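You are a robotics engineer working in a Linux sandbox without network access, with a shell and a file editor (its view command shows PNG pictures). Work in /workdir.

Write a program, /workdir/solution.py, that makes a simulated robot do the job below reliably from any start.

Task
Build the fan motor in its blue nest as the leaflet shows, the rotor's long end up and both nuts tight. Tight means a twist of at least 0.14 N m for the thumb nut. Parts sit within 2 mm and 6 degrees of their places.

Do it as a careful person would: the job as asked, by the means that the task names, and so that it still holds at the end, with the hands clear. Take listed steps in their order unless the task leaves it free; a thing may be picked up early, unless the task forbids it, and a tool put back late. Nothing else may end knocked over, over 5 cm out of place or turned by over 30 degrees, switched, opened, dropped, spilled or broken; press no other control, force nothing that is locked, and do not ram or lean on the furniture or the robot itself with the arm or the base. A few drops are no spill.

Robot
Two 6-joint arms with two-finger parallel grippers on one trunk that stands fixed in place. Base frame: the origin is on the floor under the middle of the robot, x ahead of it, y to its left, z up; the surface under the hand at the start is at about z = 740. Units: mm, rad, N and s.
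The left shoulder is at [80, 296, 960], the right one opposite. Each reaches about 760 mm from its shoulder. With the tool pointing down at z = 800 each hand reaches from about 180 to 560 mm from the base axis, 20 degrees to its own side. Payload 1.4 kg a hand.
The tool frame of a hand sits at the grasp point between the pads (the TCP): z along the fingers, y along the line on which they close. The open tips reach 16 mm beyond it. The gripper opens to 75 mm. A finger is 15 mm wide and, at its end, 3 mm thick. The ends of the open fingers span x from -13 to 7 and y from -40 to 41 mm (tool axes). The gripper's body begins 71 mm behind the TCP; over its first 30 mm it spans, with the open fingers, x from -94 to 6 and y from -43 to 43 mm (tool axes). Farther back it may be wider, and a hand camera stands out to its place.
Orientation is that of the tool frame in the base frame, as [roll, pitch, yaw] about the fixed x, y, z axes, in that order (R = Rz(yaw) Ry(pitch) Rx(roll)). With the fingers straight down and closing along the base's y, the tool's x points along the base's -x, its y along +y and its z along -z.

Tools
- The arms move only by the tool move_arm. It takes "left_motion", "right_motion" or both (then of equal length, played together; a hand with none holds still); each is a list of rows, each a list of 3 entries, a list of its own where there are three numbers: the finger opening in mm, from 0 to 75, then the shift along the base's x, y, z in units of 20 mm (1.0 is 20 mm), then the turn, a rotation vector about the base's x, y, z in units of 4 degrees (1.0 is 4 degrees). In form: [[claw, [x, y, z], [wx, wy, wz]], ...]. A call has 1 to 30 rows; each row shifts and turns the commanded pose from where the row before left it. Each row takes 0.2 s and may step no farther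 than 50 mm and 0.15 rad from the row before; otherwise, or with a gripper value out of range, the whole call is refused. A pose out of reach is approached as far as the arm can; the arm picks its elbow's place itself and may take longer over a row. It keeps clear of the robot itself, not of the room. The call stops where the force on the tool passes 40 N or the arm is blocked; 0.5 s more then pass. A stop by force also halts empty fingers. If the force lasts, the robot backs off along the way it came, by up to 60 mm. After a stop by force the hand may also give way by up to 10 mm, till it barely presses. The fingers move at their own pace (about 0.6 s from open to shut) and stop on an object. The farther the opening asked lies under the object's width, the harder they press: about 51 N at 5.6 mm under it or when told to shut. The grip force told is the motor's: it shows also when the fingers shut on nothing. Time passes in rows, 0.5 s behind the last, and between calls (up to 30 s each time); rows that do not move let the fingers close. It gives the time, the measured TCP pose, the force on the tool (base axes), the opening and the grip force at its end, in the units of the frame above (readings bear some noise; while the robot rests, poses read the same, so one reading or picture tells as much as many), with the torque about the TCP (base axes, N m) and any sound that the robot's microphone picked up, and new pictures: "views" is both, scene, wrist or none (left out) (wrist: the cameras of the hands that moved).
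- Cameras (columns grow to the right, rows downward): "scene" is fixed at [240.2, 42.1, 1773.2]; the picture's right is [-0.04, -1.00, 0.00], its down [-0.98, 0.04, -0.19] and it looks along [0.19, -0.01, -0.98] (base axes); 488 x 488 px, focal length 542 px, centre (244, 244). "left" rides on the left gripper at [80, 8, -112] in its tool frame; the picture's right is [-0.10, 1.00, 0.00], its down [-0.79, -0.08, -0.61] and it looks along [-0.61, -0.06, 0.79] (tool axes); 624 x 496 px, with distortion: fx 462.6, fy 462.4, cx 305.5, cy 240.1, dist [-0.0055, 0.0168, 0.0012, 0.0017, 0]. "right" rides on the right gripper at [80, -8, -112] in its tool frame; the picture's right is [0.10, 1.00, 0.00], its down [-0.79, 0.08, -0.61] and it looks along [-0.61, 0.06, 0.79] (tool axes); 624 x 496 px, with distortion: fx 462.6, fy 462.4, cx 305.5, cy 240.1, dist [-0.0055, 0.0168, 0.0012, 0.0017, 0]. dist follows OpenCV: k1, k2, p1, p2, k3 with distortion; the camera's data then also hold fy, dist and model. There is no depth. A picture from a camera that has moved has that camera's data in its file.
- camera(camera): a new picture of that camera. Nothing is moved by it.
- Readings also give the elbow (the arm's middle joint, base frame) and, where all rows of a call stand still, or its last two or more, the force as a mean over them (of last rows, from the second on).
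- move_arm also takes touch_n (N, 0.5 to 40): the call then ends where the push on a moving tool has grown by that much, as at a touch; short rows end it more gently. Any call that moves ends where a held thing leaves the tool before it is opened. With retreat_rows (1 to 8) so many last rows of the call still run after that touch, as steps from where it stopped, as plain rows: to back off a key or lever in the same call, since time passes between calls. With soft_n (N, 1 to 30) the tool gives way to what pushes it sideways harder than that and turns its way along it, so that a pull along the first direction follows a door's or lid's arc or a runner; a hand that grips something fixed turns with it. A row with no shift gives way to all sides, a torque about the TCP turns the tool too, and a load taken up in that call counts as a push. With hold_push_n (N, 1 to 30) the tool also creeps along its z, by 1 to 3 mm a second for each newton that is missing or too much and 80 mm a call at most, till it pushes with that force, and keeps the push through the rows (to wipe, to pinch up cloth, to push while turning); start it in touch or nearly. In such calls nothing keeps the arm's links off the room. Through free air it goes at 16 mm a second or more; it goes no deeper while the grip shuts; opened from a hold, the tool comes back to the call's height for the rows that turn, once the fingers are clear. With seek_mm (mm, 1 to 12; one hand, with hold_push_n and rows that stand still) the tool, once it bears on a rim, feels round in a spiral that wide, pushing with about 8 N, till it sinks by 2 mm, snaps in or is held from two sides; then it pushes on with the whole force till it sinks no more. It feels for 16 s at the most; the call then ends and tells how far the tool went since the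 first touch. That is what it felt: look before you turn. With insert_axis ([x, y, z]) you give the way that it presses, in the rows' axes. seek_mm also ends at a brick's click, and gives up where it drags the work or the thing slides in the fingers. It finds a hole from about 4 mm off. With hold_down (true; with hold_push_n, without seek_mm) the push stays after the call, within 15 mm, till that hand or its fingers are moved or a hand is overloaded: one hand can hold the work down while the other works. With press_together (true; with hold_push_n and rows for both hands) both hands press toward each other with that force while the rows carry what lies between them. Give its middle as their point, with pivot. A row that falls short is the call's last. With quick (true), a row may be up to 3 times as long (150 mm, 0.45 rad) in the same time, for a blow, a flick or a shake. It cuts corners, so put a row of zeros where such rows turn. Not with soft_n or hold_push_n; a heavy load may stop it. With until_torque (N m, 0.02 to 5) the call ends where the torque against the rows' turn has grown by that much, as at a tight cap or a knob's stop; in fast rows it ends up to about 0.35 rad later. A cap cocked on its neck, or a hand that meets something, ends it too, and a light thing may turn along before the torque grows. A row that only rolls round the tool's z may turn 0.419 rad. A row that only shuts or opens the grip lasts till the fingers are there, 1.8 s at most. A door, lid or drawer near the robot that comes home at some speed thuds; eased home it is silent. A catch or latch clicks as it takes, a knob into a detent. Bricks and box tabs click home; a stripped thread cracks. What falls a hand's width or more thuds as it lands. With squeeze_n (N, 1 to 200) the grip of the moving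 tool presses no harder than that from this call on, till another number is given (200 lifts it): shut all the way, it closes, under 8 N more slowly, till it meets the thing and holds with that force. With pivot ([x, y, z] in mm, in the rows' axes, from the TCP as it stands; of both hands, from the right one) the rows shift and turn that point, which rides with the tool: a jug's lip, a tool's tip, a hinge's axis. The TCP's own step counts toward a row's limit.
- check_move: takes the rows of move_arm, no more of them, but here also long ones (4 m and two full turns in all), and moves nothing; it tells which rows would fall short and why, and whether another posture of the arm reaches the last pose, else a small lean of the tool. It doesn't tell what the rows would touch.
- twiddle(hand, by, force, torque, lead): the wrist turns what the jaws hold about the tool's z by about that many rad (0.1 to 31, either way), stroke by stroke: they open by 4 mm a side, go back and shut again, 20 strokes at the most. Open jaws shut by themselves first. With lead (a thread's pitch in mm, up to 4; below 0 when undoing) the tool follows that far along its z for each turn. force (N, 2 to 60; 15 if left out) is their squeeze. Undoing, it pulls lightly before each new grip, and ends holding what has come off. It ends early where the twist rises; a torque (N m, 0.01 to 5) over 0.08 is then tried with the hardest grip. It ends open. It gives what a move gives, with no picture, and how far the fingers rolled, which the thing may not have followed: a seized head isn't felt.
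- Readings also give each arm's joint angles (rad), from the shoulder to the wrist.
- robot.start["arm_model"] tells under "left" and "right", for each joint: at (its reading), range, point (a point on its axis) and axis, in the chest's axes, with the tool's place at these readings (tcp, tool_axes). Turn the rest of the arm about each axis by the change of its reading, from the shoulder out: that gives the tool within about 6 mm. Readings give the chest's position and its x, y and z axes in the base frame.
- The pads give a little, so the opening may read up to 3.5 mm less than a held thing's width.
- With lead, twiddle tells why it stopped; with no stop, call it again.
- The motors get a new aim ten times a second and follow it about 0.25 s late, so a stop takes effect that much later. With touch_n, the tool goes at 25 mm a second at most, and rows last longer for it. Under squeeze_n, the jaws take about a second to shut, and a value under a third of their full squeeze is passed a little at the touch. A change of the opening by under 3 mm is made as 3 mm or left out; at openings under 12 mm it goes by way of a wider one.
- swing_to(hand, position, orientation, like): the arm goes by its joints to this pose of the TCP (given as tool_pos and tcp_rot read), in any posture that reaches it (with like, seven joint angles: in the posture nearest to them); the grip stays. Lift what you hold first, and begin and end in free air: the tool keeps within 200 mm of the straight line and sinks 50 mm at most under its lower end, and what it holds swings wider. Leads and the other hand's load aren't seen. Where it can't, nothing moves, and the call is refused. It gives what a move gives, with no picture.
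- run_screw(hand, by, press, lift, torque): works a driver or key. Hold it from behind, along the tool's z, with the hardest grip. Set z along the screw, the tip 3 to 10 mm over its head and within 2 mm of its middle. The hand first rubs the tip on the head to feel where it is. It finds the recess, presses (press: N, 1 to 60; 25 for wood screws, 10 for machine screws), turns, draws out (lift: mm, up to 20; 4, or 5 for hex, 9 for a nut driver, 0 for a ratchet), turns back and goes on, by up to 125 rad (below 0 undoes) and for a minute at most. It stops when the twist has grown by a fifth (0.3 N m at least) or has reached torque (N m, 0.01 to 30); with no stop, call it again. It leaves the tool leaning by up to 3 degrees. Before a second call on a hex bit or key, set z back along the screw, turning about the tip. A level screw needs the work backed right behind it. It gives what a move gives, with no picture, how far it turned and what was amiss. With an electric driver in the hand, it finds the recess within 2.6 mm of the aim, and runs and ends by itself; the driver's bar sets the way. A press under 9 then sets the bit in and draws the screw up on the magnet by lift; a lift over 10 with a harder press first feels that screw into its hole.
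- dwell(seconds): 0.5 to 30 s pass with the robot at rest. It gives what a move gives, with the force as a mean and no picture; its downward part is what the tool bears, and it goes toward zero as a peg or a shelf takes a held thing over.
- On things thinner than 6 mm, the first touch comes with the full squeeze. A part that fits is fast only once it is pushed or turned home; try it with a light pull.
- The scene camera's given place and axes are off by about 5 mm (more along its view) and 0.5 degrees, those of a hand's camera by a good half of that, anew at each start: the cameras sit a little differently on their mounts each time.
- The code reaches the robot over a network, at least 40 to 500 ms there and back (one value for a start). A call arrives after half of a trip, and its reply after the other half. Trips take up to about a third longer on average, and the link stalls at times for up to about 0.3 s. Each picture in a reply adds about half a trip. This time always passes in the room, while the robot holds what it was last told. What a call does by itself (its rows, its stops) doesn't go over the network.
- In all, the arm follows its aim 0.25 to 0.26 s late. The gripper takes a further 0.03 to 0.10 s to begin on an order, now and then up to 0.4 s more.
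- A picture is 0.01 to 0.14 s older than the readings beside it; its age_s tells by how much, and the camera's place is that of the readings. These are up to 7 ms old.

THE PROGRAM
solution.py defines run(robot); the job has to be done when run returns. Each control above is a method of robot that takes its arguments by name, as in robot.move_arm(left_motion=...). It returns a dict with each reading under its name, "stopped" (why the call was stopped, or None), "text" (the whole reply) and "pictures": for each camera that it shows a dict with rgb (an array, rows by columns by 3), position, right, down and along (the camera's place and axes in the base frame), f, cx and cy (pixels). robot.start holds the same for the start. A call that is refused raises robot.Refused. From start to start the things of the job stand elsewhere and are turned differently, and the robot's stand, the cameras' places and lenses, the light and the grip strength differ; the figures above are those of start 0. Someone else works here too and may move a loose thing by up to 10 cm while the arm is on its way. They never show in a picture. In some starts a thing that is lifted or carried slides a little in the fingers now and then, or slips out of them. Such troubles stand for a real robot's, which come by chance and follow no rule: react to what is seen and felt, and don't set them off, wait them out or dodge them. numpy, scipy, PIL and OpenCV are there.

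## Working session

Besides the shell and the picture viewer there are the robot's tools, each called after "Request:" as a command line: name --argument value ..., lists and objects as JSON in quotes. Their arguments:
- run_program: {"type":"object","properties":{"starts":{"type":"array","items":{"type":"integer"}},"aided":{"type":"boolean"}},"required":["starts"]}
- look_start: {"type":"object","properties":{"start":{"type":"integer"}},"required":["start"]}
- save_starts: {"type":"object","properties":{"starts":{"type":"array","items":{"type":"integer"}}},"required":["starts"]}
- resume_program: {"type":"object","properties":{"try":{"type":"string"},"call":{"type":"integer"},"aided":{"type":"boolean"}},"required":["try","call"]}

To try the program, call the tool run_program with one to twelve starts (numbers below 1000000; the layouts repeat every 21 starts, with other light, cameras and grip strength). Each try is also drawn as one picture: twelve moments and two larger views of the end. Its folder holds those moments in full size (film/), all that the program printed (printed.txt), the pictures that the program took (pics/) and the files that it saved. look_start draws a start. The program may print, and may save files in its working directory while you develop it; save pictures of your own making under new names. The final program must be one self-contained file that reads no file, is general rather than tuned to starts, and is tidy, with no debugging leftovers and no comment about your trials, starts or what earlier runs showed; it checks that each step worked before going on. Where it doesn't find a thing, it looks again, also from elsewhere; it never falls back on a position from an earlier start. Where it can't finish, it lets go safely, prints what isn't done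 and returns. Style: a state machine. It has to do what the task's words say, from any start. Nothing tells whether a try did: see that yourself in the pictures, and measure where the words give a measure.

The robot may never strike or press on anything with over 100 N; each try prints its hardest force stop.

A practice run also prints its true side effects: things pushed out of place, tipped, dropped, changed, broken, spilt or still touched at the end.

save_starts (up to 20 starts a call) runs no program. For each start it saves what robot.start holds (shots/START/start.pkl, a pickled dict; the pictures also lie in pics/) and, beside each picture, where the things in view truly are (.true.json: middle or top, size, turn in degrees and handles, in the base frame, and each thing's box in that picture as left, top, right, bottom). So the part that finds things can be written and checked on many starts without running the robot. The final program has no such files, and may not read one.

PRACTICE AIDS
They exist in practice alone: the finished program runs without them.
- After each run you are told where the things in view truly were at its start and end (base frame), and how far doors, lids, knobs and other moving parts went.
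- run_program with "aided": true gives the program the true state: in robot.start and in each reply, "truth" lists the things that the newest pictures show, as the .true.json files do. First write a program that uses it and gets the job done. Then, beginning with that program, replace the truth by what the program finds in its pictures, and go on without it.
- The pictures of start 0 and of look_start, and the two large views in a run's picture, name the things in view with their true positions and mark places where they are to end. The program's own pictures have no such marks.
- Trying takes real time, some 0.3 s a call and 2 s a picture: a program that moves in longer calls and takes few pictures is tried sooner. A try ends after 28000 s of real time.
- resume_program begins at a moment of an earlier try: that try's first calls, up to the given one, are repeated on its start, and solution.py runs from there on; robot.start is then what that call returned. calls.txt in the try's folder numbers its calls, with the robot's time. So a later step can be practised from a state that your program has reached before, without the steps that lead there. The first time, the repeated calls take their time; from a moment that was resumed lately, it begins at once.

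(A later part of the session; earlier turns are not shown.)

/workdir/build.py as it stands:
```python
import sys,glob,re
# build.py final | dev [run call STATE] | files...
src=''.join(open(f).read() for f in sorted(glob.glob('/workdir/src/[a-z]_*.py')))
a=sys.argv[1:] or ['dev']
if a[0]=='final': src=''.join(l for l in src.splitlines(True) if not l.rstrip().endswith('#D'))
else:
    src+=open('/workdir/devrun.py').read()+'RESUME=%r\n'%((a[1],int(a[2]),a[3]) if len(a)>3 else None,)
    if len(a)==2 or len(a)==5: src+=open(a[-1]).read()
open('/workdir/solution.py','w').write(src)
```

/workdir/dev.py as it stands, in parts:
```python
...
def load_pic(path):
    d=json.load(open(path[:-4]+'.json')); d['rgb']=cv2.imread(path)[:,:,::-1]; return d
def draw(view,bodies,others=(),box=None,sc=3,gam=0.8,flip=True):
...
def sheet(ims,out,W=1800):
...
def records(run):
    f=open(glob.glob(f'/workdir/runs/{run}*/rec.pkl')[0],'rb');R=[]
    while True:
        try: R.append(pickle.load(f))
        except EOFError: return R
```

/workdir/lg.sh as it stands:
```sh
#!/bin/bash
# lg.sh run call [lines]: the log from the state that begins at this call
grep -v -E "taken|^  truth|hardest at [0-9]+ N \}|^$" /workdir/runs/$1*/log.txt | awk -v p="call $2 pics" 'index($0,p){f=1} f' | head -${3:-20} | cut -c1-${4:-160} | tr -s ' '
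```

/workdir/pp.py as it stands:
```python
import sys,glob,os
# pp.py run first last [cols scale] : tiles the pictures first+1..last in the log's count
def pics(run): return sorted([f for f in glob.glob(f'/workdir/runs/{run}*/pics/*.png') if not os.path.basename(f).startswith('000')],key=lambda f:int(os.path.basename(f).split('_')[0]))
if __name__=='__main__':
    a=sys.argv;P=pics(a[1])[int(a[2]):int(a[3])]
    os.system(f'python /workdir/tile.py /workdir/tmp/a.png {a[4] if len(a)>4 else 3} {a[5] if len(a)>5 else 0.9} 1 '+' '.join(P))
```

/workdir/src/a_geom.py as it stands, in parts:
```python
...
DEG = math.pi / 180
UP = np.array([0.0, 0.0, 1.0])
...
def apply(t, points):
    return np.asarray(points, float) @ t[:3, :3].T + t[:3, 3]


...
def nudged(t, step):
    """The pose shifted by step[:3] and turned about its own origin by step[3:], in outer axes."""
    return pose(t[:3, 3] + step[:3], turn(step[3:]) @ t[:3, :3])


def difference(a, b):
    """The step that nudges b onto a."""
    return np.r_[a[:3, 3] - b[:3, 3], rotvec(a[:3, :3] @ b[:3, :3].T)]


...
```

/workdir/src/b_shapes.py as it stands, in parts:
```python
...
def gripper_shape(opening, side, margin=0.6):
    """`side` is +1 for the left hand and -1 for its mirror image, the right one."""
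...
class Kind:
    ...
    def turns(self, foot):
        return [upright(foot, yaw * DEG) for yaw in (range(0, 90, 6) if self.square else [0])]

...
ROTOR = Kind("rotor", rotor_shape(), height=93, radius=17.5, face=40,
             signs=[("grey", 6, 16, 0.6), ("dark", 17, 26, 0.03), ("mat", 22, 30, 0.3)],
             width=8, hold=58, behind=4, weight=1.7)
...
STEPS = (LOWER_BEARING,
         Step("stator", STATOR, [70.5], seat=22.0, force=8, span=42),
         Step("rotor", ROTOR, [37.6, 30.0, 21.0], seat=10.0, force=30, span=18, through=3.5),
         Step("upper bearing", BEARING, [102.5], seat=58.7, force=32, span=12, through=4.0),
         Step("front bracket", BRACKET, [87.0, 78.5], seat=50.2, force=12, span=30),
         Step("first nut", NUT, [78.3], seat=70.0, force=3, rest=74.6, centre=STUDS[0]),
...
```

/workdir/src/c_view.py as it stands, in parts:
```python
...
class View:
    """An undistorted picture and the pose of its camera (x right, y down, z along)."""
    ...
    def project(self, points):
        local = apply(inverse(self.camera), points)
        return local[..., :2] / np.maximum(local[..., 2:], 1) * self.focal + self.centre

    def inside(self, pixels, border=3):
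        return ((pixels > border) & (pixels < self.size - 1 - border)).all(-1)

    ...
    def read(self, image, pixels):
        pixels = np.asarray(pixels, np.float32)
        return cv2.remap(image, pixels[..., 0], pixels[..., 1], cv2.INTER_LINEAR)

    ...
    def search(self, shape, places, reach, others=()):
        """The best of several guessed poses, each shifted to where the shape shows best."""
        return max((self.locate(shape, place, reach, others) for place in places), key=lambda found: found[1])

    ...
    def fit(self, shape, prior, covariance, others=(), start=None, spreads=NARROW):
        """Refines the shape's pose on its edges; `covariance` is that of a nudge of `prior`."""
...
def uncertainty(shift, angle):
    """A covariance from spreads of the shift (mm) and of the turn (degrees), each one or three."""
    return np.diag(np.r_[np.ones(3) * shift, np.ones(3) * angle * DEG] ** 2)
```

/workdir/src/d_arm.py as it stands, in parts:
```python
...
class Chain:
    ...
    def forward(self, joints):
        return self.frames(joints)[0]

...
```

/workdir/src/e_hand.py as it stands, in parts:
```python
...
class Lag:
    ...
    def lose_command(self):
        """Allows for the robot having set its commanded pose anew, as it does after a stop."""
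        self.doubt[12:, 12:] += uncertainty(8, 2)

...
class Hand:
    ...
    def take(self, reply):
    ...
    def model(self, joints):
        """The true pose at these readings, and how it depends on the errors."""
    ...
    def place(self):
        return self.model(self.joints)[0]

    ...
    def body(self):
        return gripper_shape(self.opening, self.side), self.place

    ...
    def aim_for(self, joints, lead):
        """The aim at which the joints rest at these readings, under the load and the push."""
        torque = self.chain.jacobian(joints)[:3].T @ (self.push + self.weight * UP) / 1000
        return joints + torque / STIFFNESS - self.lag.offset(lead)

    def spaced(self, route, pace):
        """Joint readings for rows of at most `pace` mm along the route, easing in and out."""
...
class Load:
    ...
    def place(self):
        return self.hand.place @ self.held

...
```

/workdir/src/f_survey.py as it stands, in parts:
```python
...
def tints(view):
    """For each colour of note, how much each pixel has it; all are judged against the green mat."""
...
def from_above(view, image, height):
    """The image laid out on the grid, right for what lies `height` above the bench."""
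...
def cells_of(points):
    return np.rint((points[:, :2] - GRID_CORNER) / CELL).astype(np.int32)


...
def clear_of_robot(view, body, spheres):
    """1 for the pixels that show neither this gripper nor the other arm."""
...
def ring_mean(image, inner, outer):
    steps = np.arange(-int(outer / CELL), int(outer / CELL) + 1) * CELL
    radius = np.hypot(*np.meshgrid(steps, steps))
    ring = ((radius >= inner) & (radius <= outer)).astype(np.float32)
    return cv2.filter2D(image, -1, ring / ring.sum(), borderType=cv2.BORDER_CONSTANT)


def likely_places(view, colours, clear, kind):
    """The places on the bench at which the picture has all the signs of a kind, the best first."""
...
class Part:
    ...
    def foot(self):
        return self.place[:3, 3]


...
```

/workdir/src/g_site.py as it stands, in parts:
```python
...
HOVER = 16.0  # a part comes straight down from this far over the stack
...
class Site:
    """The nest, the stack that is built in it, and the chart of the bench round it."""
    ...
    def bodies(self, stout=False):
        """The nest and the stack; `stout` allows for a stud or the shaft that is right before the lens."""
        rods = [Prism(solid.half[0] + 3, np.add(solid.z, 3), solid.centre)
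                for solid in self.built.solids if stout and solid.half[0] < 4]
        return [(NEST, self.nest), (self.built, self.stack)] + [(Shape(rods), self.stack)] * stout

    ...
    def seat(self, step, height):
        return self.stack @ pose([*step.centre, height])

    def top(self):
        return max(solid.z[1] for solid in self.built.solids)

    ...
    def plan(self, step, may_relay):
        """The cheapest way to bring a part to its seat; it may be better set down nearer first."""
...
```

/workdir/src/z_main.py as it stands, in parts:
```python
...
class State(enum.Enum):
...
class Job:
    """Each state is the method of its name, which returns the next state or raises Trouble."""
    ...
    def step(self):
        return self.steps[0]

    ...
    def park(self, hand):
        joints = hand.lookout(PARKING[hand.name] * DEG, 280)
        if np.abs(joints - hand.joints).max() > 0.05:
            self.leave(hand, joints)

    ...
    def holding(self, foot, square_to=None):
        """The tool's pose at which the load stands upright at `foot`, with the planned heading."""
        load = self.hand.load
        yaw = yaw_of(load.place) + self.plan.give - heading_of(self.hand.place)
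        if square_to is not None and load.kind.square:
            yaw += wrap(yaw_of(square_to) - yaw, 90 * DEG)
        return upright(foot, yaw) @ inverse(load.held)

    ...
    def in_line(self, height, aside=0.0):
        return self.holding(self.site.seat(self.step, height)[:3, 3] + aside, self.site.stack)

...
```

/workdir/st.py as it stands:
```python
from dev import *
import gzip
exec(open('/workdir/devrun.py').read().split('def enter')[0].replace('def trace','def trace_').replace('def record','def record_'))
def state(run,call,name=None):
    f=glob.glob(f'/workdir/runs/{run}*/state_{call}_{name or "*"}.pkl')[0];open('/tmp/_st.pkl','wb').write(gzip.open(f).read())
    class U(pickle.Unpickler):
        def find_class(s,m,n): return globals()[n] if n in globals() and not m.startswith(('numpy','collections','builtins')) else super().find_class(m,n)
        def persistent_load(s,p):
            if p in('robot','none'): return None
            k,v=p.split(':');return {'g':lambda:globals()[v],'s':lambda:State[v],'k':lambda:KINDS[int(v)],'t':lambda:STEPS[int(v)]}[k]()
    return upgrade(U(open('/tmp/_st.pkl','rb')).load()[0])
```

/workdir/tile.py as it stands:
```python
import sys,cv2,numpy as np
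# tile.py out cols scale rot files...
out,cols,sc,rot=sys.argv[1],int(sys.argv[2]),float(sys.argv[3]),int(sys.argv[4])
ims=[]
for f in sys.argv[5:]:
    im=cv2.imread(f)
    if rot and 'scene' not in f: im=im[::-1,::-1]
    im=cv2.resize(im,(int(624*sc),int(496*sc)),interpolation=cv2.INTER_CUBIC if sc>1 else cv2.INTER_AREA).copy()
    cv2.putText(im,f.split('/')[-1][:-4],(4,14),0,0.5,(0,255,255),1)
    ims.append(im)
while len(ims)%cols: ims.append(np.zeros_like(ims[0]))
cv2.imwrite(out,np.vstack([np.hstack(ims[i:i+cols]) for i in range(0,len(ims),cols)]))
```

```bash
cd /workdir && cat > x6.py <<'E'
# drops every part on its way, to see how they land
import random
def _insert(self):
    hand,site=self.hand,self.site
    route=site.route(hand,self.in_line(site.top()+HOVER+3) if self.plan.spot is None else self.holding(self.plan.spot+25*UP))
    rows=hand.spaced([hand.joints,*route],38);k=random.randint(2,max(3,int(len(rows)*0.7)))
    R=[];cmd=hand.command
    for i,q in enumerate(rows):
        a=hand.aim_for(q,0);s=difference(hand.chain.forward(a),cmd);cmd=nudged(cmd,s)
        R.append([0.0 if i<k else min(75.,hand.load.kind.width+6),(s[:3]/20).tolist(),(s[3:]/4/DEG).tolist()])
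    hand.take(self.robot.move_arm(**{hand.name+'_motion':R[:30]}));hand.command=hand.read if hand.reply['stopped'] else cmd;hand.aim=a;hand.claw=R[-1][0];hand.lag.lose_command()
    hand.load=None;hand.weight=0.;p=hand.model(rows[k])[0][:3,3];self.park(hand)
    T=self.robot.camera(camera='scene').get('truth') or []
    w=self.step.kind.name.split()[-1]
    print(w,'at',(p-[0,0,740]).round(),[(*map(int,t['centre']),t.get('tilt')) for t in T if w in t['name'] and 'rear' not in t['name']])
    self.steps.pop(0);self.counts.clear()
    return State.SURVEY if self.steps else State.END
Job.insert=Job.set_down=_insert
_init=Job.__init__
def init(self,robot):
    _init(self,robot);self.steps=[STEPS[i] for i in (0,0,0,4,4,1,1,5,5,2)]
Job.__init__=init
def _rec_(self):
    print('skip',self.step.name,self.trouble);self.hand.load=None
    if self.counts[State.RECOVER]>1: self.steps.pop(0);self.counts.clear()
    return State.SURVEY if self.steps else State.END
Job.recover=_rec_
_give=Site.giving
Site.giving=lambda s,hand,step,tilt:_give(s,hand,step,tilt)
E
python build.py dev x6.py; sed -n 78,260p src/a_geom.py
```

```text
    return (angle + period / 2) % period - period / 2


def unit(v):
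    return v / np.maximum(np.linalg.norm(v, axis=-1, keepdims=True), 1e-9)


def level(heading):
    return np.array([math.cos(heading), math.sin(heading), 0.0])


def heading_of(tool):
    return math.atan2(-tool[0, 1], tool[1, 1])


def tool_axes(heading, tilt):
    """Fingers down, closing level, their tips swung out by `tilt` toward `heading`."""
    return turn(UP * heading) @ turn([0, -tilt, 0]) @ np.diag([-1.0, 1.0, -1.0])


# ---------------------------------------------------------------------------------------------
# Shapes: solids that hide things, and edges to be found in pictures
# ---------------------------------------------------------------------------------------------


class Prism:
    """An upright cylinder or square block, with a round or square bore if one is given."""

    def __init__(self, half, z, centre=(0, 0), bore=0.0, square=False, square_bore=False):
        self.half = np.ones(2) * half
        self.z = z
        self.centre = np.array(centre, float)
        self.bore = bore
        self.square = square
        self.square_bore = square_bore

    def moved(self, shift):
        return Prism(self.half, np.add(self.z, shift[2]), self.centre + shift[:2], self.bore, self.square,
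                     self.square_bore)

    def hides(self, points, eye):
        ray = eye - points
        dz = np.where(np.abs(ray[:, 2]) < 1e-6, 1e-6, ray[:, 2])
        ends = (np.array(self.z)[:, None] - points[:, 2]) / dz
        near, far = np.maximum(ends.min(0), 0), np.minimum(ends.max(0), 1)
        a = points[:, :2] + near[:, None] * ray[:, :2] - self.centre
        run = (far - near)[:, None] * ray[:, :2] + 1e-9
        if self.square:
            cuts = np.stack([(-self.half - a) / run, (self.half - a) / run])
            hit = np.maximum(cuts.min(0).max(1), 0) < np.minimum(cuts.max(0).min(1), 1)
        else:
            along = np.clip(-(a * run).sum(1) / (run * run).sum(1), 0, 1)
            hit = np.linalg.norm(a + along[:, None] * run, axis=1) < self.half[0]
        if self.bore:
            order = np.inf if self.square_bore else 2
            hit &= np.linalg.norm([a, a + run], ord=order, axis=2).max(0) > self.bore
        return hit & (near < far)

    def distance(self, points):
        flat = np.abs(points[:, :2] - self.centre)
        if self.square:
            over = flat - self.half
            side = np.linalg.norm(np.maximum(over, 0), axis=1) + np.minimum(over.max(1), 0)
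        else:
            side = np.linalg.norm(flat, axis=1) - self.half[0]
        if self.bore:
            order = np.inf if self.square_bore else 2
            side = np.maximum(side, self.bore - np.linalg.norm(flat, ord=order, axis=1))
        height = np.maximum(self.z[0] - points[:, 2], points[:, 2] - self.z[1])
        return np.hypot(np.maximum(side, 0), np.maximum(height, 0)) + np.minimum(np.maximum(side, height), 0)


class Hull:
    """The convex solid round some corners."""

    def __init__(self, corners, margin=0.0):
        self.corners = np.array(corners, float)
        self.planes = np.unique(ConvexHull(corners).equations.round(5), axis=0)
        self.planes[:, 3] -= margin

    def hides(self, points, eye):
        height = points @ self.planes[:, :3].T + self.planes[:, 3]
        rate = (eye - points) @ self.planes[:, :3].T + 1e-9
        cut = -height / rate
        enter = np.where(rate < 0, cut, 0).max(1)
        leave = np.where(rate > 0, cut, 1).min(1)
        return np.maximum(enter, 0) < np.minimum(leave, 1)

    def distance(self, points):
        return (points @ self.planes[:, :3].T + self.planes[:, 3]).max(1)


# How the colour (red, green, blue) changes across an edge, outward; ANY takes every change.
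ANY = (0.0, 0.0, 0.0)
DARKER = (-0.58, -0.58, -0.58)
BRIGHTER = (0.58, 0.58, 0.58)
FROM_BLUE = (0.4, 0.6, -1.0)
FROM_BRASS = (-0.8, 0.0, 1.0)
FROM_COPPER = (-1.0, 0.2, 0.6)
FROM_RED = (-1.0, 0.6, 0.6)
TO_RED = (1.0, -0.6, -0.6)


class Shape:
    """A rigid thing. Each edge sample has a place, a tangent, an outward way and a colour change."""

    def __init__(self, solids=()):
        self.solids = list(solids)
        self.samples = np.zeros((0, 12))
        self.flanks = np.zeros((0, 7))

    def add(self, places, tangents, outward, colour):
        columns = [np.broadcast_to(c, np.shape(places)) for c in (places, tangents, outward, colour)]
        self.samples = np.vstack([self.samples, np.hstack(columns)])

    def joined(self, other, shift=(0, 0, 0)):
        """This shape with another one, whose origin lies at `shift`."""
        both = Shape(self.solids + [solid.moved(shift) for solid in other.solids])
        both.samples = np.vstack([self.samples, other.samples + np.r_[shift, np.zeros(9)]])
        both.flanks = np.vstack([self.flanks, other.flanks + np.r_[shift, np.zeros(4)]])
        return both

    def distance(self, points):
        return min(solid.distance(points).min() for solid in self.solids)

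    def rods(self):
        """Balls (x, y, z, radius) that fill the thin upright solids, such as studs."""
        return np.array([[*solid.centre, z, solid.half[0]] for solid in self.solids if solid.half[0] < 4
                         for z in np.arange(solid.z[1] - 1, solid.z[0], -3)]).reshape(-1, 4)

    def line(self, start, end, outward, colour=ANY, pitch=2.5):
        start, end = np.array(start, float), np.array(end, float)
        count = max(2, int(np.linalg.norm(end - start) / pitch))
        along = (np.arange(count)[:, None] + 0.5) / count
        self.add(start + along * (end - start), unit(end - start), outward, colour)

    def circle(self, radius, z, colour=ANY, centre=(0, 0), outward=(1, 0), pitch=1.6, arc=(0, 360)):
        """`outward` is (radial, upward)."""
        count = max(4, int((arc[1] - arc[0]) * DEG * radius / pitch))
        angle = (arc[0] + (np.arange(count) + 0.5) / count * (arc[1] - arc[0])) * DEG
        radial = np.c_[np.cos(angle), np.sin(angle), np.zeros(count)]
        self.add(radius * radial + [*centre, z], np.cross(UP, radial),
                 outward[0] * radial + outward[1] * UP, colour)

    def outline(self, half, z, colour=ANY, outward=(1, 0), corner=0.0, trim=1.0):
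        half = np.ones(2) * half
        for quarter, (sx, sy) in enumerate([(1, 1), (-1, 1), (-1, -1), (1, -1)]):
            normal = np.array([[1, 0, 0], [0, 1, 0], [-1, 0, 0], [0, -1, 0]][quarter], float)
            middle = normal * [*half, 0] + UP * z
            span = np.cross(UP, normal) * (half[1 - quarter % 2] - (corner or trim))
            self.line(middle - span, middle + span, outward[0] * normal + outward[1] * UP, colour)
            if corner:
                self.circle(corner, z, colour, (half - corner) * [sx, sy], outward,
                            arc=(90 * quarter, 90 * quarter + 90))

    def flank(self, radius, z, colour=ANY, centre=(0, 0), pitch=2.0):
        """The two sides of a cylinder; where they lie depends on the point of view."""
        count = max(1, int((z[1] - z[0]) / pitch))
        heights = z[0] + (np.arange(count) + 0.5) / count * (z[1] - z[0])
        self.flanks = np.vstack([self.flanks, [[*centre, h, radius, *colour] for h in heights]])

    def edges(self, eye):
        axis, radius = self.flanks[:, :3], self.flanks[:, 3:4]
        toward = (eye - axis) * [1, 1, 0]
        cosine = np.minimum(radius / np.linalg.norm(toward + 1e-9, axis=1, keepdims=True), 1)
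        rows = [self.samples]
        for side in (1, -1):
            radial = unit(toward) * cosine + side * np.cross(UP, unit(toward)) * np.sqrt(1 - cosine ** 2)
            rows.append(np.hstack([axis + radius * radial, np.broadcast_to(UP, axis.shape),
                                   radial, self.flanks[:, 4:]]))
        return np.vstack(rows)


def hidden(points, eye, bodies):
    """Which points lie behind one of the bodies, given as (shape, pose)."""
    points = points + 0.5 * unit(eye - points)
    behind = np.zeros(len(points), bool)
    for shape, place in bodies:
        back = inverse(place)
        local, local_eye = apply(back, points), apply(back, eye)
        for solid in shape.solids[::-1]:
            behind[~behind] = solid.hides(local[~behind], local_eye)
    return behind
```

Request:
run_program --starts '[102,103,106,108]' --aided true

```text
start 102: the program ran to its end; ended at 586 s after 302 calls; force stops 0; side effects: none; picture: runs/057_start102/film.png
truly, at the start (base frame, mm): ball bearing middle [625.0, 250.0, 743.0], turned 173.0 degrees; ball bearing middle [517.0, -14.0, 743.0], turned -42.0 degrees; wound stator middle [395.0, 327.0, 758.0], turned -100.0 degrees; rotor middle [425.0, -32.0, 786.0], turned 118.0 degrees; front motor bracket middle [562.0, -166.0, 752.0], turned -21.0 degrees; thumb nut middle [507.0, 192.0, 746.0], turned 14.0 degrees; thumb nut middle [531.0, -247.0, 746.0], turned -146.0 degrees
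truly, at the end (base frame, mm): ball bearing middle [563.0, 138.0, 757.0], turned 148.0 degrees; ball bearing middle [514.0, -7.0, 743.0], turned -54.0 degrees; wound stator middle [383.0, 308.0, 769.0], turned -100.0 degrees; rotor middle [567.0, -15.0, 757.0], turned -67.0 degrees; front motor bracket middle [507.0, -39.0, 753.0], turned 135.0 degrees; thumb nut middle [523.0, -228.0, 746.0], turned -144.0 degrees
skip lower bearing the bearing is no longer where it was
bearing at [586. 160.  90.] [(609, 193, 743, 0), (475, -100, 743, 0)]
bearing at [543. 104. 109.] [(563, 138, 757, 32), (475, -100, 743, 0)]
bearing at [516.  15.  93.] [(563, 138, 757, 32), (514, -7, 743, 0)]
skip front bracket stopped in row 5 (right hand): the held thing left the tool; the commanded pose is now the measured one
bracket at [438. -35. 157.] [(503, -28, 754, 173)]
skip front bracket no front bracket stands on the bench
skip front bracket no front bracket stands on the bench
stator at [457. 283. 109.] [(383, 308, 769, 90)]
skip stator no stator stands on the bench
skip stator no stator stands on the bench
nut at [553.  85. 116.] []
nut at [ 503. -195.  149.] []
rotor at [505.  52. 157.] [(567, -15, 757, 90)]

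start 103: the program ran to its end; ended at 437 s after 219 calls; force stops 0; side effects: none; picture: runs/057_start103/film.png
truly, at the start (base frame, mm): ball bearing middle [427.0, 136.0, 743.0], turned -53.0 degrees; ball bearing middle [461.0, -22.0, 743.0], turned 72.0 degrees; wound stator middle [437.0, 206.0, 758.0], turned -118.0 degrees; rotor middle [513.0, 210.0, 786.0], turned 77.0 degrees; front motor bracket middle [544.0, -271.0, 752.0], turned 171.0 degrees; thumb nut middle [617.0, 113.0, 746.0], turned 152.0 degrees; thumb nut middle [471.0, -136.0, 746.0], turned -158.0 degrees
truly, at the end (base frame, mm): ball bearing middle [447.0, 111.0, 743.0], turned -34.0 degrees; ball bearing middle [502.0, 17.0, 743.0], turned 80.0 degrees; wound stator middle [432.0, 210.0, 758.0], turned -117.0 degrees; rotor middle [651.0, 182.0, 758.0], turned 21.0 degrees; front motor bracket middle [483.0, -127.0, 753.0], turned -166.0 degrees; thumb nut middle [668.0, 94.0, 748.0], turned 165.0 degrees; thumb nut middle [471.0, -136.0, 746.0], turned -157.0 degrees
bearing at [512.  40.  96.] [(427, 136, 743, 0), (496, -10, 743, 0)]
bearing at [520.  36.  91.] [(427, 136, 743, 0), (502, 17, 743, 0)]
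bearing at [493.  98. 117.] [(447, 111, 743, 0), (502, 17, 743, 0)]
bracket at [ 524. -214.   66.] [(540, -250, 752, 0)]
bracket at [ 472. -105.   67.] [(483, -127, 753, 1)]
stator at [434. 199. 140.] [(439, 207, 758, 0)]
stator at [434. 201. 140.] [(432, 210, 758, 0)]
nut at [567.  70. 112.] [(599, 104, 746, 0)]
nut at [567.  68. 117.] [(668, 94, 748, 50), (471, -136, 746, 0)]
rotor at [530. 133. 160.] [(651, 182, 758, 90)]

start 106: the program ran to its end; ended at 473 s after 233 calls; force stops 0; side effects: none; picture: runs/057_start106/film.png
truly, at the start (base frame, mm): ball bearing middle [447.0, 117.0, 743.0], turned 10.0 degrees; ball bearing middle [554.0, 414.0, 743.0], turned 34.0 degrees; wound stator middle [650.0, 172.0, 758.0], turned -180.0 degrees; rotor middle [419.0, 237.0, 786.0], turned -60.0 degrees; front motor bracket middle [553.0, -96.0, 752.0], turned 109.0 degrees; thumb nut middle [331.0, 111.0, 746.0], turned -154.0 degrees; thumb nut middle [543.0, -180.0, 746.0], turned -48.0 degrees; rear motor bracket middle [535.0, 190.0, 783.0], turned -90.0 degrees; motor leaflet middle [805.0, 139.0, 873.0], turned -93.0 degrees
truly, at the end (base frame, mm): 
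skip lower bearing the bearing is no longer where it was
bearing at [496. 142.  84.] [(473, 132, 743, 0), (653, 427, 743, 0)]
bearing at [511. 158.  89.] [(451, 165, 743, 0), (653, 427, 743, 0)]
bearing at [536. 182. 107.] [(510, 195, 759, 169), (653, 427, 743, 0)]
bracket at [481. -39.  68.] [(492, -57, 752, 0)]
bracket at [525.   4. 101.] [(523, 24, 752, 0)]
stator at [622. 182. 130.] [(636, 175, 758, 0)]
stator at [558. 191. 126.] []
nut at [433. 107.  87.] []
nut at [532. 136. 103.] []
rotor at [436. 233. 167.] []

start 108: the program ran to its end; ended at 424 s after 222 calls; force stops 0; side effects: none; picture: runs/057_start108/film.png
truly, at the start (base frame, mm): ball bearing middle [472.0, 294.0, 743.0], turned -137.0 degrees; ball bearing middle [496.0, -3.0, 743.0], turned 70.0 degrees; wound stator middle [631.0, 168.0, 758.0], turned -161.0 degrees; rotor middle [515.0, -62.0, 786.0], turned -133.0 degrees; front motor bracket middle [390.0, -64.0, 752.0], turned 76.0 degrees; thumb nut middle [582.0, 289.0, 746.0], turned -27.0 degrees; thumb nut middle [424.0, 184.0, 746.0], turned -149.0 degrees; rear motor bracket middle [535.0, 140.0, 783.0], turned -90.0 degrees
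truly, at the end (base frame, mm): 
bearing at [502. 277.  92.] [(474, 290, 743, 0), (496, -3, 743, 0)]
bearing at [503. 274.  92.] [(473, 287, 743, 0), (496, -3, 743, 0)]
bearing at [514. 248.  98.] [(488, 267, 743, 0), (496, -3, 743, 0)]
bracket at [427. -21.  96.] [(391, -59, 752, 0)]
bracket at [475.  39. 107.] [(452, 2, 752, 0)]
stator at [554. 155. 127.] [(641, 183, 758, 180)]
stator at [549. 320.  68.] []
nut at [516. 158. 123.] []
nut at [479. 112.  84.] []
rotor at [535.  24. 155.] []
```

```bash
cd /workdir && python - <<'E'
from dev import *
from pp import pics
ims=[]
for s in (102,103,106,108):
    f=[p for p in pics(f'057_start{s}') if 'scene' in p][-1];im=cv2.imread(f);ims.append(cv2.resize(im[70:330,40:420],None,fx=2.2,fy=2.2,interpolation=cv2.INTER_CUBIC))
sheet(ims,'tmp/a.png')
E
grep -B12 -A3 -m1 "held thing left.*" runs/057_start102/log.txt | grep "==\|left the" | cut -c1-150; grep -A1 -B3 "TROUBLE PICK stopped" runs/057_start102/log.txt | cut -c1-150
```

```text
== PICK front bracket call 113 pics 78 t 234.4 real 173
  { 128 stopped in row 5 (right hand): the held thing left the tool; the commanded pose is now the measured one }
TROUBLE PICK stopped in row 5 (right hand): the held thing left the tool; the commanded pose is now the measured one
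  closed 57.2 [ 3.44  1.45 22.87]
  { 128 stopped in row 5 (right hand): the held thing left the tool; the commanded pose is now the measured one }

TROUBLE PICK stopped in row 5 (right hand): the held thing left the tool; the commanded pose is now the measured one
```

View /workdir/tmp/a.png

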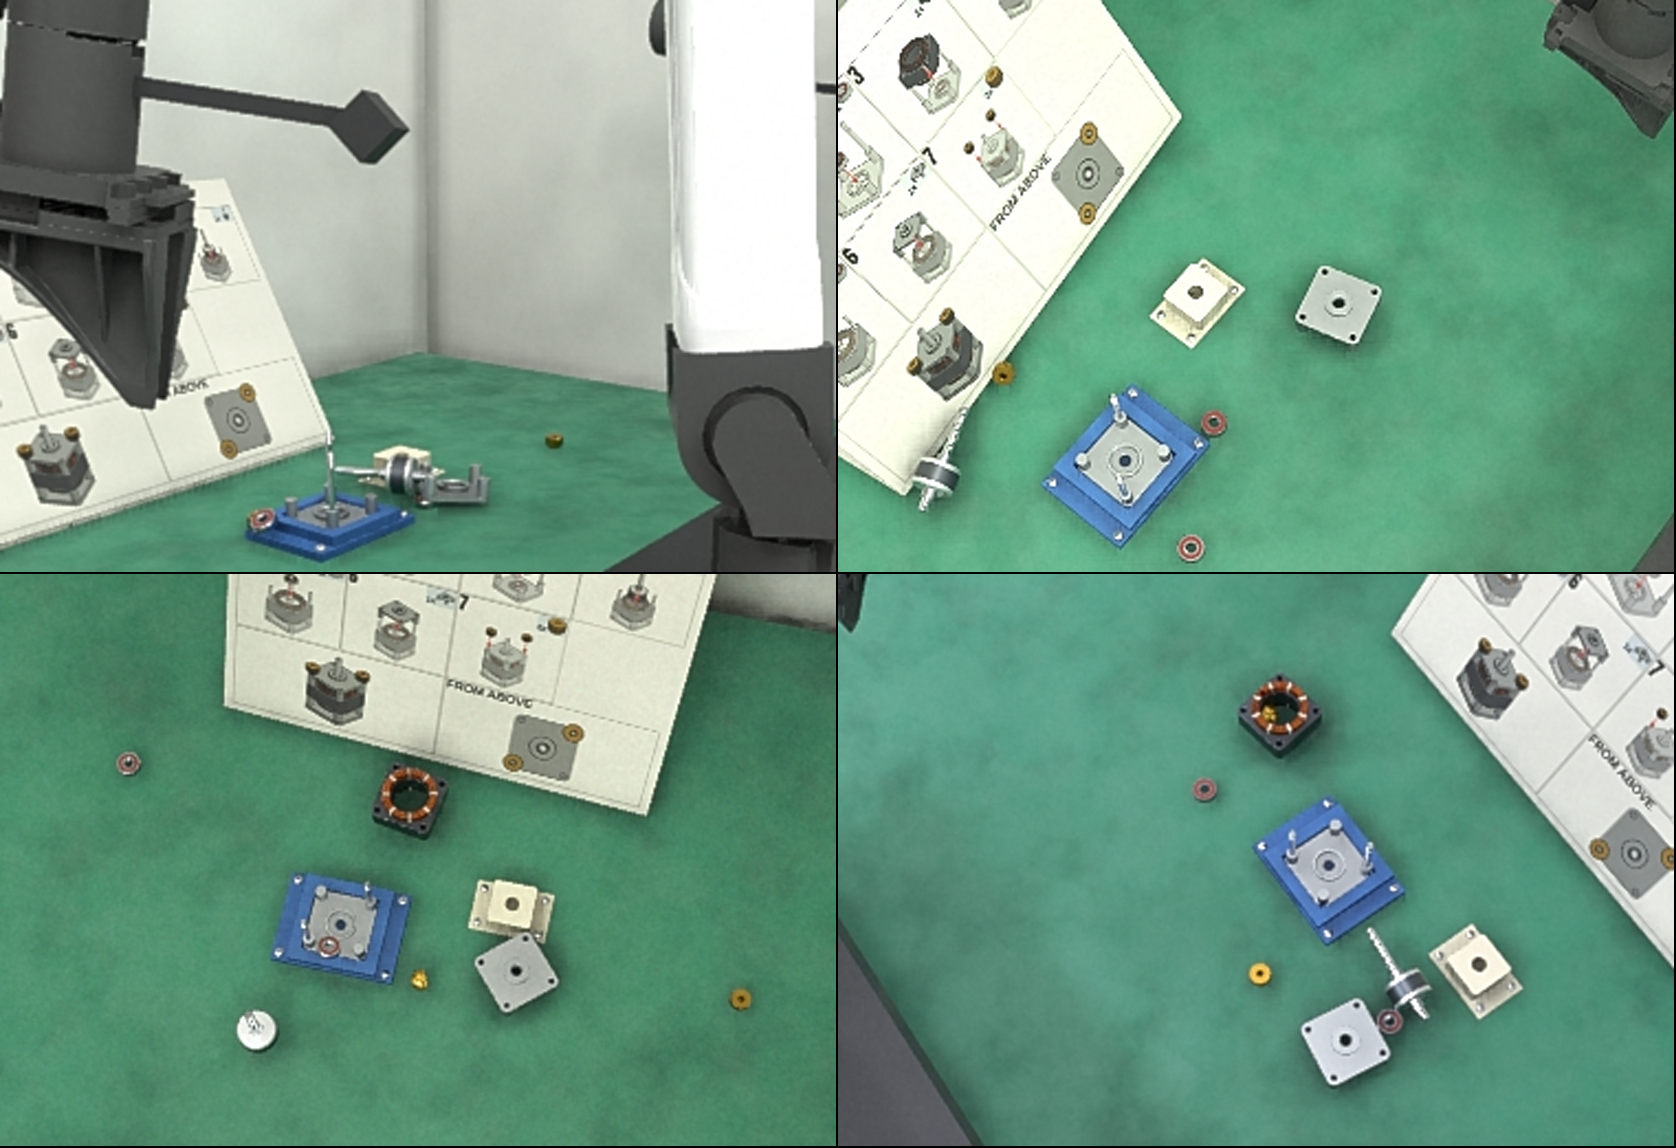

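```bash
cd /workdir && python - <<'E'
from dev import *
for r in records('050_start93'):
    if r['what']=='move' and 108<=r['n']<=121: print(r['n'],r['tool'][:3,3].round(1),(r['command']-r['read'])[:3,3].round(1),r['force'],r['opening'],r['weight'],r['joints'].round(2))
E
python pp.py 050_start93 72 77 3 0.8
```

```text
108 [640.2  38.7 772.1] [-1.5  1.4 -7.1] [-15.5, -9.4, 4.0] 74.9 0.0 [ 0.49  1.41  0.58  0.28  1.39 -0.18]
109 [637.2  37.1 763.5] [-0.4  1.   0.3] [7.9, 3.7, -0.6] 74.9 0.0 [ 0.48  1.4   0.61  0.26  1.39 -0.18]
110 [638.1  37.7 767.6] [-1.8  0.8 -4.8] [0.8, 1.0, 0.7] 74.9 0.0 [ 0.48  1.41  0.59  0.29  1.39 -0.17]
112 [637.4  37.9 765.9] [-1.4  0.5 -4.4] [-6.7, -3.9, 1.1] 57.7 0.0 [ 0.48  1.41  0.58  0.3   1.39 -0.17]
113 [629.8  34.  769.9] [23.2 12.5 63. ] [-3.1, -1.5, -6.4] 57.7 3.0 [ 0.48  1.4   0.55  0.38  1.39 -0.18]
114 [629.3  33.2 768.1] [15.   9.4 34. ] [11.1, 7.0, -5.9] 57.7 3.0 [ 0.48  1.39  0.57  0.36  1.39 -0.18]
115 [627.1  31.9 769.7] [21.1 11.  58.3] [-2.6, -1.5, -5.0] 57.7 3.0 [ 0.48  1.39  0.58  0.38  1.39 -0.18]
116 [420.3 -92.8 779.8] [17.1  8.1 19.9] [0.8, 0.9, -1.3] 57.7 3.0 [ 0.44  0.53  2.3  -0.5   1.46 -0.12]
117 [420.8 -90.5 769.3] [15.3  8.3 19.9] [2.4, 0.7, -1.3] 57.7 3.0 [ 0.44  0.6   2.4  -0.79  1.45 -0.11]
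118 [423.7 -89.3 768.5] [20.5 10.3 21.7] [-4.6, -1.9, 1.8] 57.7 3.0 [ 0.45  0.62  2.4  -0.83  1.45 -0.11]
119 [425.6 -88.4 768.2] [18.8  9.1 17.1] [-6.4, -2.7, 5.3] 57.7 3.0 [ 0.45  0.63  2.39 -0.85  1.45 -0.11]
120 [426.  -88.1 769.1] [5.  1.5 7.3] [-0.1, 0.1, 1.1] 57.7 0.0 [ 0.45  0.63  2.4  -0.85  1.45 -0.11]
121 [426.3 -88.  769.7] [4.6 1.3 6.3] [0.3, 0.3, -1.8] 73.7 0.0 [ 0.45  0.63  2.4  -0.85  1.45 -0.11]
```

View /workdir/tmp/a.png

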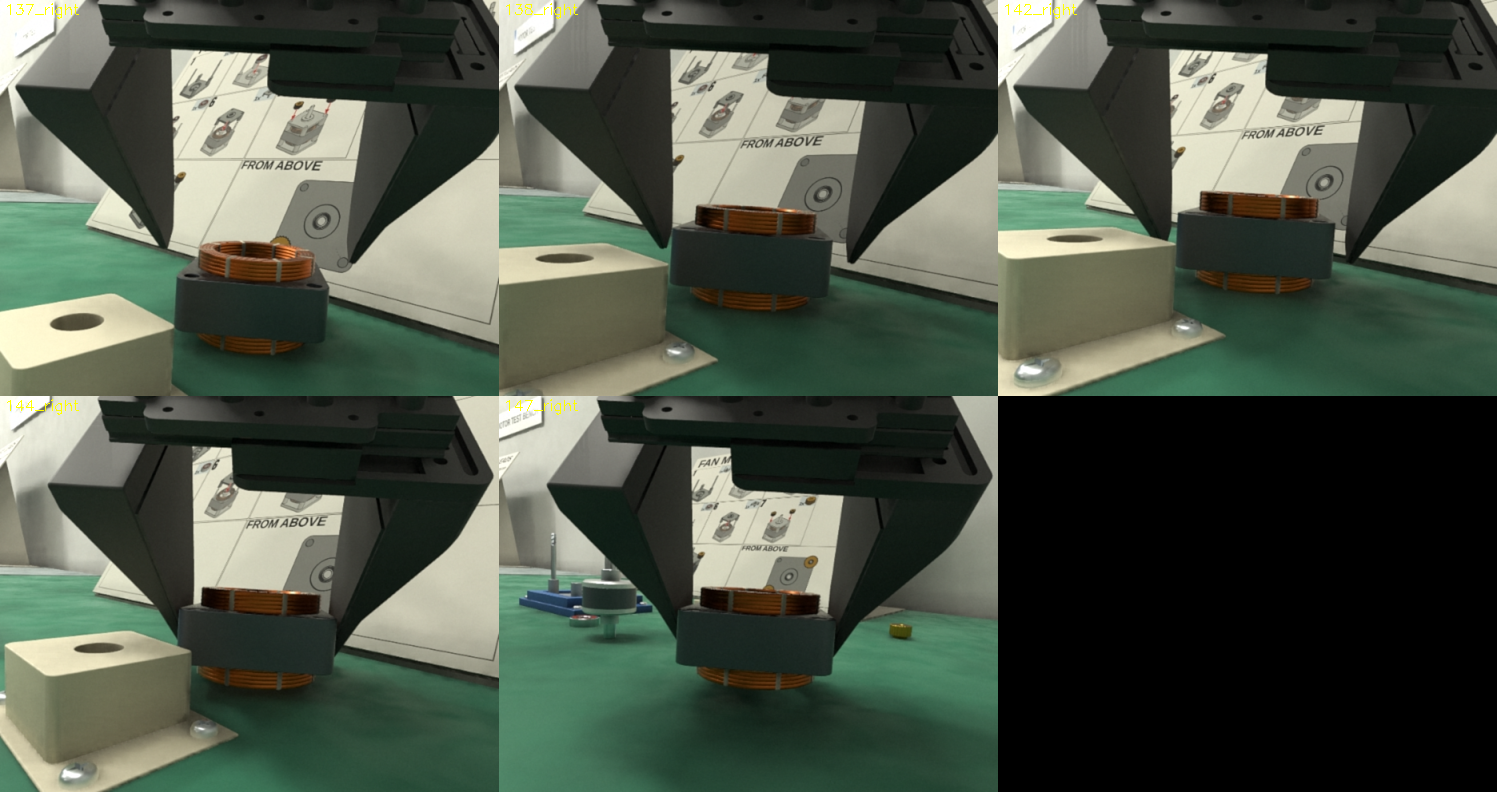

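```bash
cd /workdir && cat >> st.py <<'E'
def views(run,first,last,job):
    """Views (with believed camera) of the calls first..last"""
    from pp import pics
    P=[p for p in pics(run) if 'scene' not in p];R=[r for r in records(run) if r['what']=='move' and first<r['n']<=last and r['options'].get('views')];out=[]
    M=[(p,np.array(json.load(open(p[:-4]+'.json'))['position'])) for p in P]
    for r in R:
        h=job.hands[r['hand']=='right'];eye=apply(r['read'],h.mount[:3,3])
        c=[(np.linalg.norm(m-eye),p) for p,m in M if r['hand'] in p and abs(json.load(open(p[:-4]+'.json')).get('time_s',r['time'])-r['time'])<1]
        v=View(load_pic(min(c)[1]));v.camera=r['tool']@h.mount;v.body=(gripper_shape(r['opening'],h.side),r['tool']);v.file=min(c)[1];out.append(v)
    return out
E
cat runs/049_start94/pics/004_left.json | head -c 600; cat > a9.py <<'E'
from st import *
j=state('049_start94',107,'SURVEY');V=views('049_start94',107,121,j);ims=[]
p=[x for x in j.site.chart.parts if x.kind is ROTOR];print([x.foot for x in p]);foot=p[0].foot if p else np.array([377,37,740.])
for v in V:
    px=v.project(foot+40*UP)
    if not v.inside(px): continue
    c=tints(v);clear=clear_of_robot(v,v.body,[]);L=[f for f in likely_places(v,c,clear,ROTOR) if np.linalg.norm(f-foot)<25]
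    cell=tuple(cells_of(foot[None])[0][::-1]);seen=from_above(v,clear,40)
    print(v.file[-13:],px.round(),L,[(round(float((ring_mean(from_above(v,c[k]*clear,40),a,b)/(ring_mean(seen,a,b)+1e-3))[cell]),2),round(float(ring_mean(seen,a,b)[cell]),2)) for k,a,b,s in ROTOR.signs])
    st_=v.search(ROTOR.shape,ROTOR.turns(L[0] if L else foot),4,[v.body])[0];st_[2,3]=740;f=v.fit(ROTOR.shape,st_,uncertainty([4,4,.1],.1),[v.body]);print(f.agreement,f.count)
    ims.append(draw(v,[(ROTOR.shape,f.place)],[v.body],sc=3))
sheet(ims,'tmp/a.png')
E
python a9.py
```

```text
{"position": [337.6, 236.8, 1022.2], "right": [0.3368, 0.9416, 0.0055], "down": [0.5982, -0.2185, 0.771], "along": [0.7271, -0.2564, -0.6369], "f": 462.6, "cx": 305.5, "cy": 240.1, "fy": 462.4, "dist": [-0.0055, 0.0168, 0.0012, 0.0017, 0], "model": "radial", "age_s": 0.034}[]
/136_left.png [105. 175.] [] [(0.0, 1.0), (-0.0, 1.0), (1.0, 1.0)]
0.0 252
/208_left.png [285. 203.] [] [(-0.0, 0.27), (0.0, 0.49), (1.0, 0.51)]
0.0 126
140_right.png [525. 214.] [] [(0.0, 1.0), (0.11, 1.0), (1.0, 1.0)]
0.13725490196078433 255
142_right.png [320. 186.] [] [(0.0, 1.0), (0.0, 1.0), (1.0, 1.0)]
0.055776892430278883 251
143_right.png [443. 183.] [] [(-0.0, 0.91), (0.04, 0.8), (1.0, 0.82)]
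0.1278538812785388 219
/149_left.png [172. 133.] [] [(0.0, 1.0), (0.0, 1.0), (1.0, 1.0)]
0.016 250
/150_left.png [368. 122.] [] [(0.0, 1.0), (0.0, 1.0), (1.0, 1.0)]
0.0 250
```

```bash
cd /workdir && grep -o "('rotor'[^)]*)\|== [A-Z_]* [a-z ]*call [0-9]*" runs/049_start94/log.txt | sed 's/\.0//g; s/== //; s/ call//' | head -42 | tr '\n' ' '
```

```text
FIND_NEST lower bearing 0 CALIBRATE lower bearing 3 SURVEY lower bearing 14 ('rotor', 372, 28) PICK lower bearing 20 INSERT lower bearing 30 RELEASE lower bearing 36 CHECK lower bearing 41 PRESS lower bearing 42 CHECK lower bearing 51 NEXT_STEP lower bearing 52 ('rotor', 377, 37, 0, 0) SURVEY stator 52 ('rotor', 371, 28) PICK stator 58 INSERT stator 65 RELEASE stator 72 CHECK stator 77 NEXT_STEP stator 78 ('rotor', 377, 37, 0, 0) SURVEY rotor 78 ('rotor', 371, 30) PICK rotor 84 INSERT rotor 92 RELEASE rotor 101 CHECK rotor 106 SURVEY rotor 107 RECOVER rotor 121 ('rotor', 534, 191, 10, 0) CHECK rotor 122 NEXT_STEP rotor 123 ('rotor', 534, 191, 10, 0) SURVEY upper bearing 123 PICK upper bearing 129 INSERT upper bearing 138 RELEASE upper bearing 164 CHECK upper bearing 169 NEXT_STEP upper bearing 170 ('rotor', 534, 191, 10, 0) SURVEY front bracket 170 PICK front bracket 176 INSERT front bracket 183 
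```

```bash
cd /workdir && ./lg.sh 049_start94 106 2; python - <<'E'
import glob,re,collections
A=collections.defaultdict(list)
for f in glob.glob('runs/04[79]*/log.txt')+glob.glob('runs/05[03]*/log.txt'):
    L=open(f).read().split('\n')
    for i,l in enumerate(L):
        if l.startswith('== CHECK'):
            s=re.search(r'on stack (\S+) (\d+) \[([^]]*)',' '.join(L[i+1:i+3]))
            if s: A[l[9:l.index(' call')]].append((float(s[1]),float(s[3].split()[2])))
for k,v in A.items():
    a=sorted(x[0] for x in v);z=sorted(x[1] for x in v if x[0]>.62);print(k,len(a),[x for x in a if x<.62][-5:],[x for x in a if x>=.62][:6],'z',z[:3],z[len(z)//2],z[-4:])
E
```

```text
== CHECK rotor call 106 pics 68 t 201.8 real 227
[0.91/145][0.85/418] on stack 0.56 101 [0. 0.01 8.27 0.66 1.43 0. ]
lower bearing 75 [0.33, 0.39, 0.44] [0.85, 0.85, 0.85, 0.86, 0.86, 0.86] z [13.82, 13.94, 13.95] 15.2 [17.72, 17.76, 17.8, 17.9]
stator 40 [0.21, 0.22, 0.23, 0.23, 0.24] [0.81, 0.84, 0.84, 0.84, 0.85, 0.86] z [22.38, 22.39, 22.43] 22.85 [23.01, 23.07, 23.16, 23.19]
rotor 23 [0.56] [0.63, 0.67, 0.69, 0.7, 0.7, 0.7] z [8.05, 8.55, 9.09] 9.8 [10.17, 10.2, 10.23, 10.34]
upper bearing 22 [] [0.92, 0.93, 0.93, 0.94, 0.94, 0.94] z [58.3, 58.37, 58.4] 58.95 [59.1, 59.13, 59.14, 59.45]
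front bracket 26 [0.29, 0.35, 0.36, 0.42] [0.81, 0.81, 0.84, 0.85, 0.85, 0.85] z [50.28, 50.37, 50.38] 50.74 [50.91, 50.93, 51.04, 51.05]
first nut 31 [] [0.84, 0.87, 0.87, 0.88, 0.88, 0.89] z [69.79, 69.83, 69.93] 74.72 [75.23, 75.27, 75.37, 75.38]
second nut 39 [0.2, 0.21, 0.21, 0.22, 0.22] [0.77, 0.77, 0.8, 0.82, 0.82, 0.84] z [69.66, 70.01, 70.08] 74.49 [75.0, 75.04, 75.05, 75.42]
```

```bash
cd /workdir && cat > a9.py <<'E'
from st import *
from pp import pics
ims=[]
for run in ('049_start94','049_start95','049_start97','050_start111'):
    l=[l for l in open(f'runs/{run}/log.txt') if l.startswith('== ')];k=[i for i,x in enumerate(l) if x.startswith('== CHECK rotor')][0];w=l[k+1].split();c,p=int(w[4]),int(w[6])
    j=state(run,c,w[1]);h=j.hand;v=View(load_pic(pics(run)[p-1]));v.camera=h.place@h.mount
    oth=[h.body(),*j.site.bodies()];f=v.fit(ROTOR.shape,j.site.seat(STEPS[2],10),uncertainty([.5,.5,2],[4,4,1]),oth);print(f.agreement)
    ims.append(draw(v,[(ROTOR.shape,f.place)],oth,sc=3.5))
sheet(ims,'tmp/a.png')
E
python a9.py
```

```text
0.5643564356435643
0.7523809523809524
0.7731958762886598
0.8762886597938144
```

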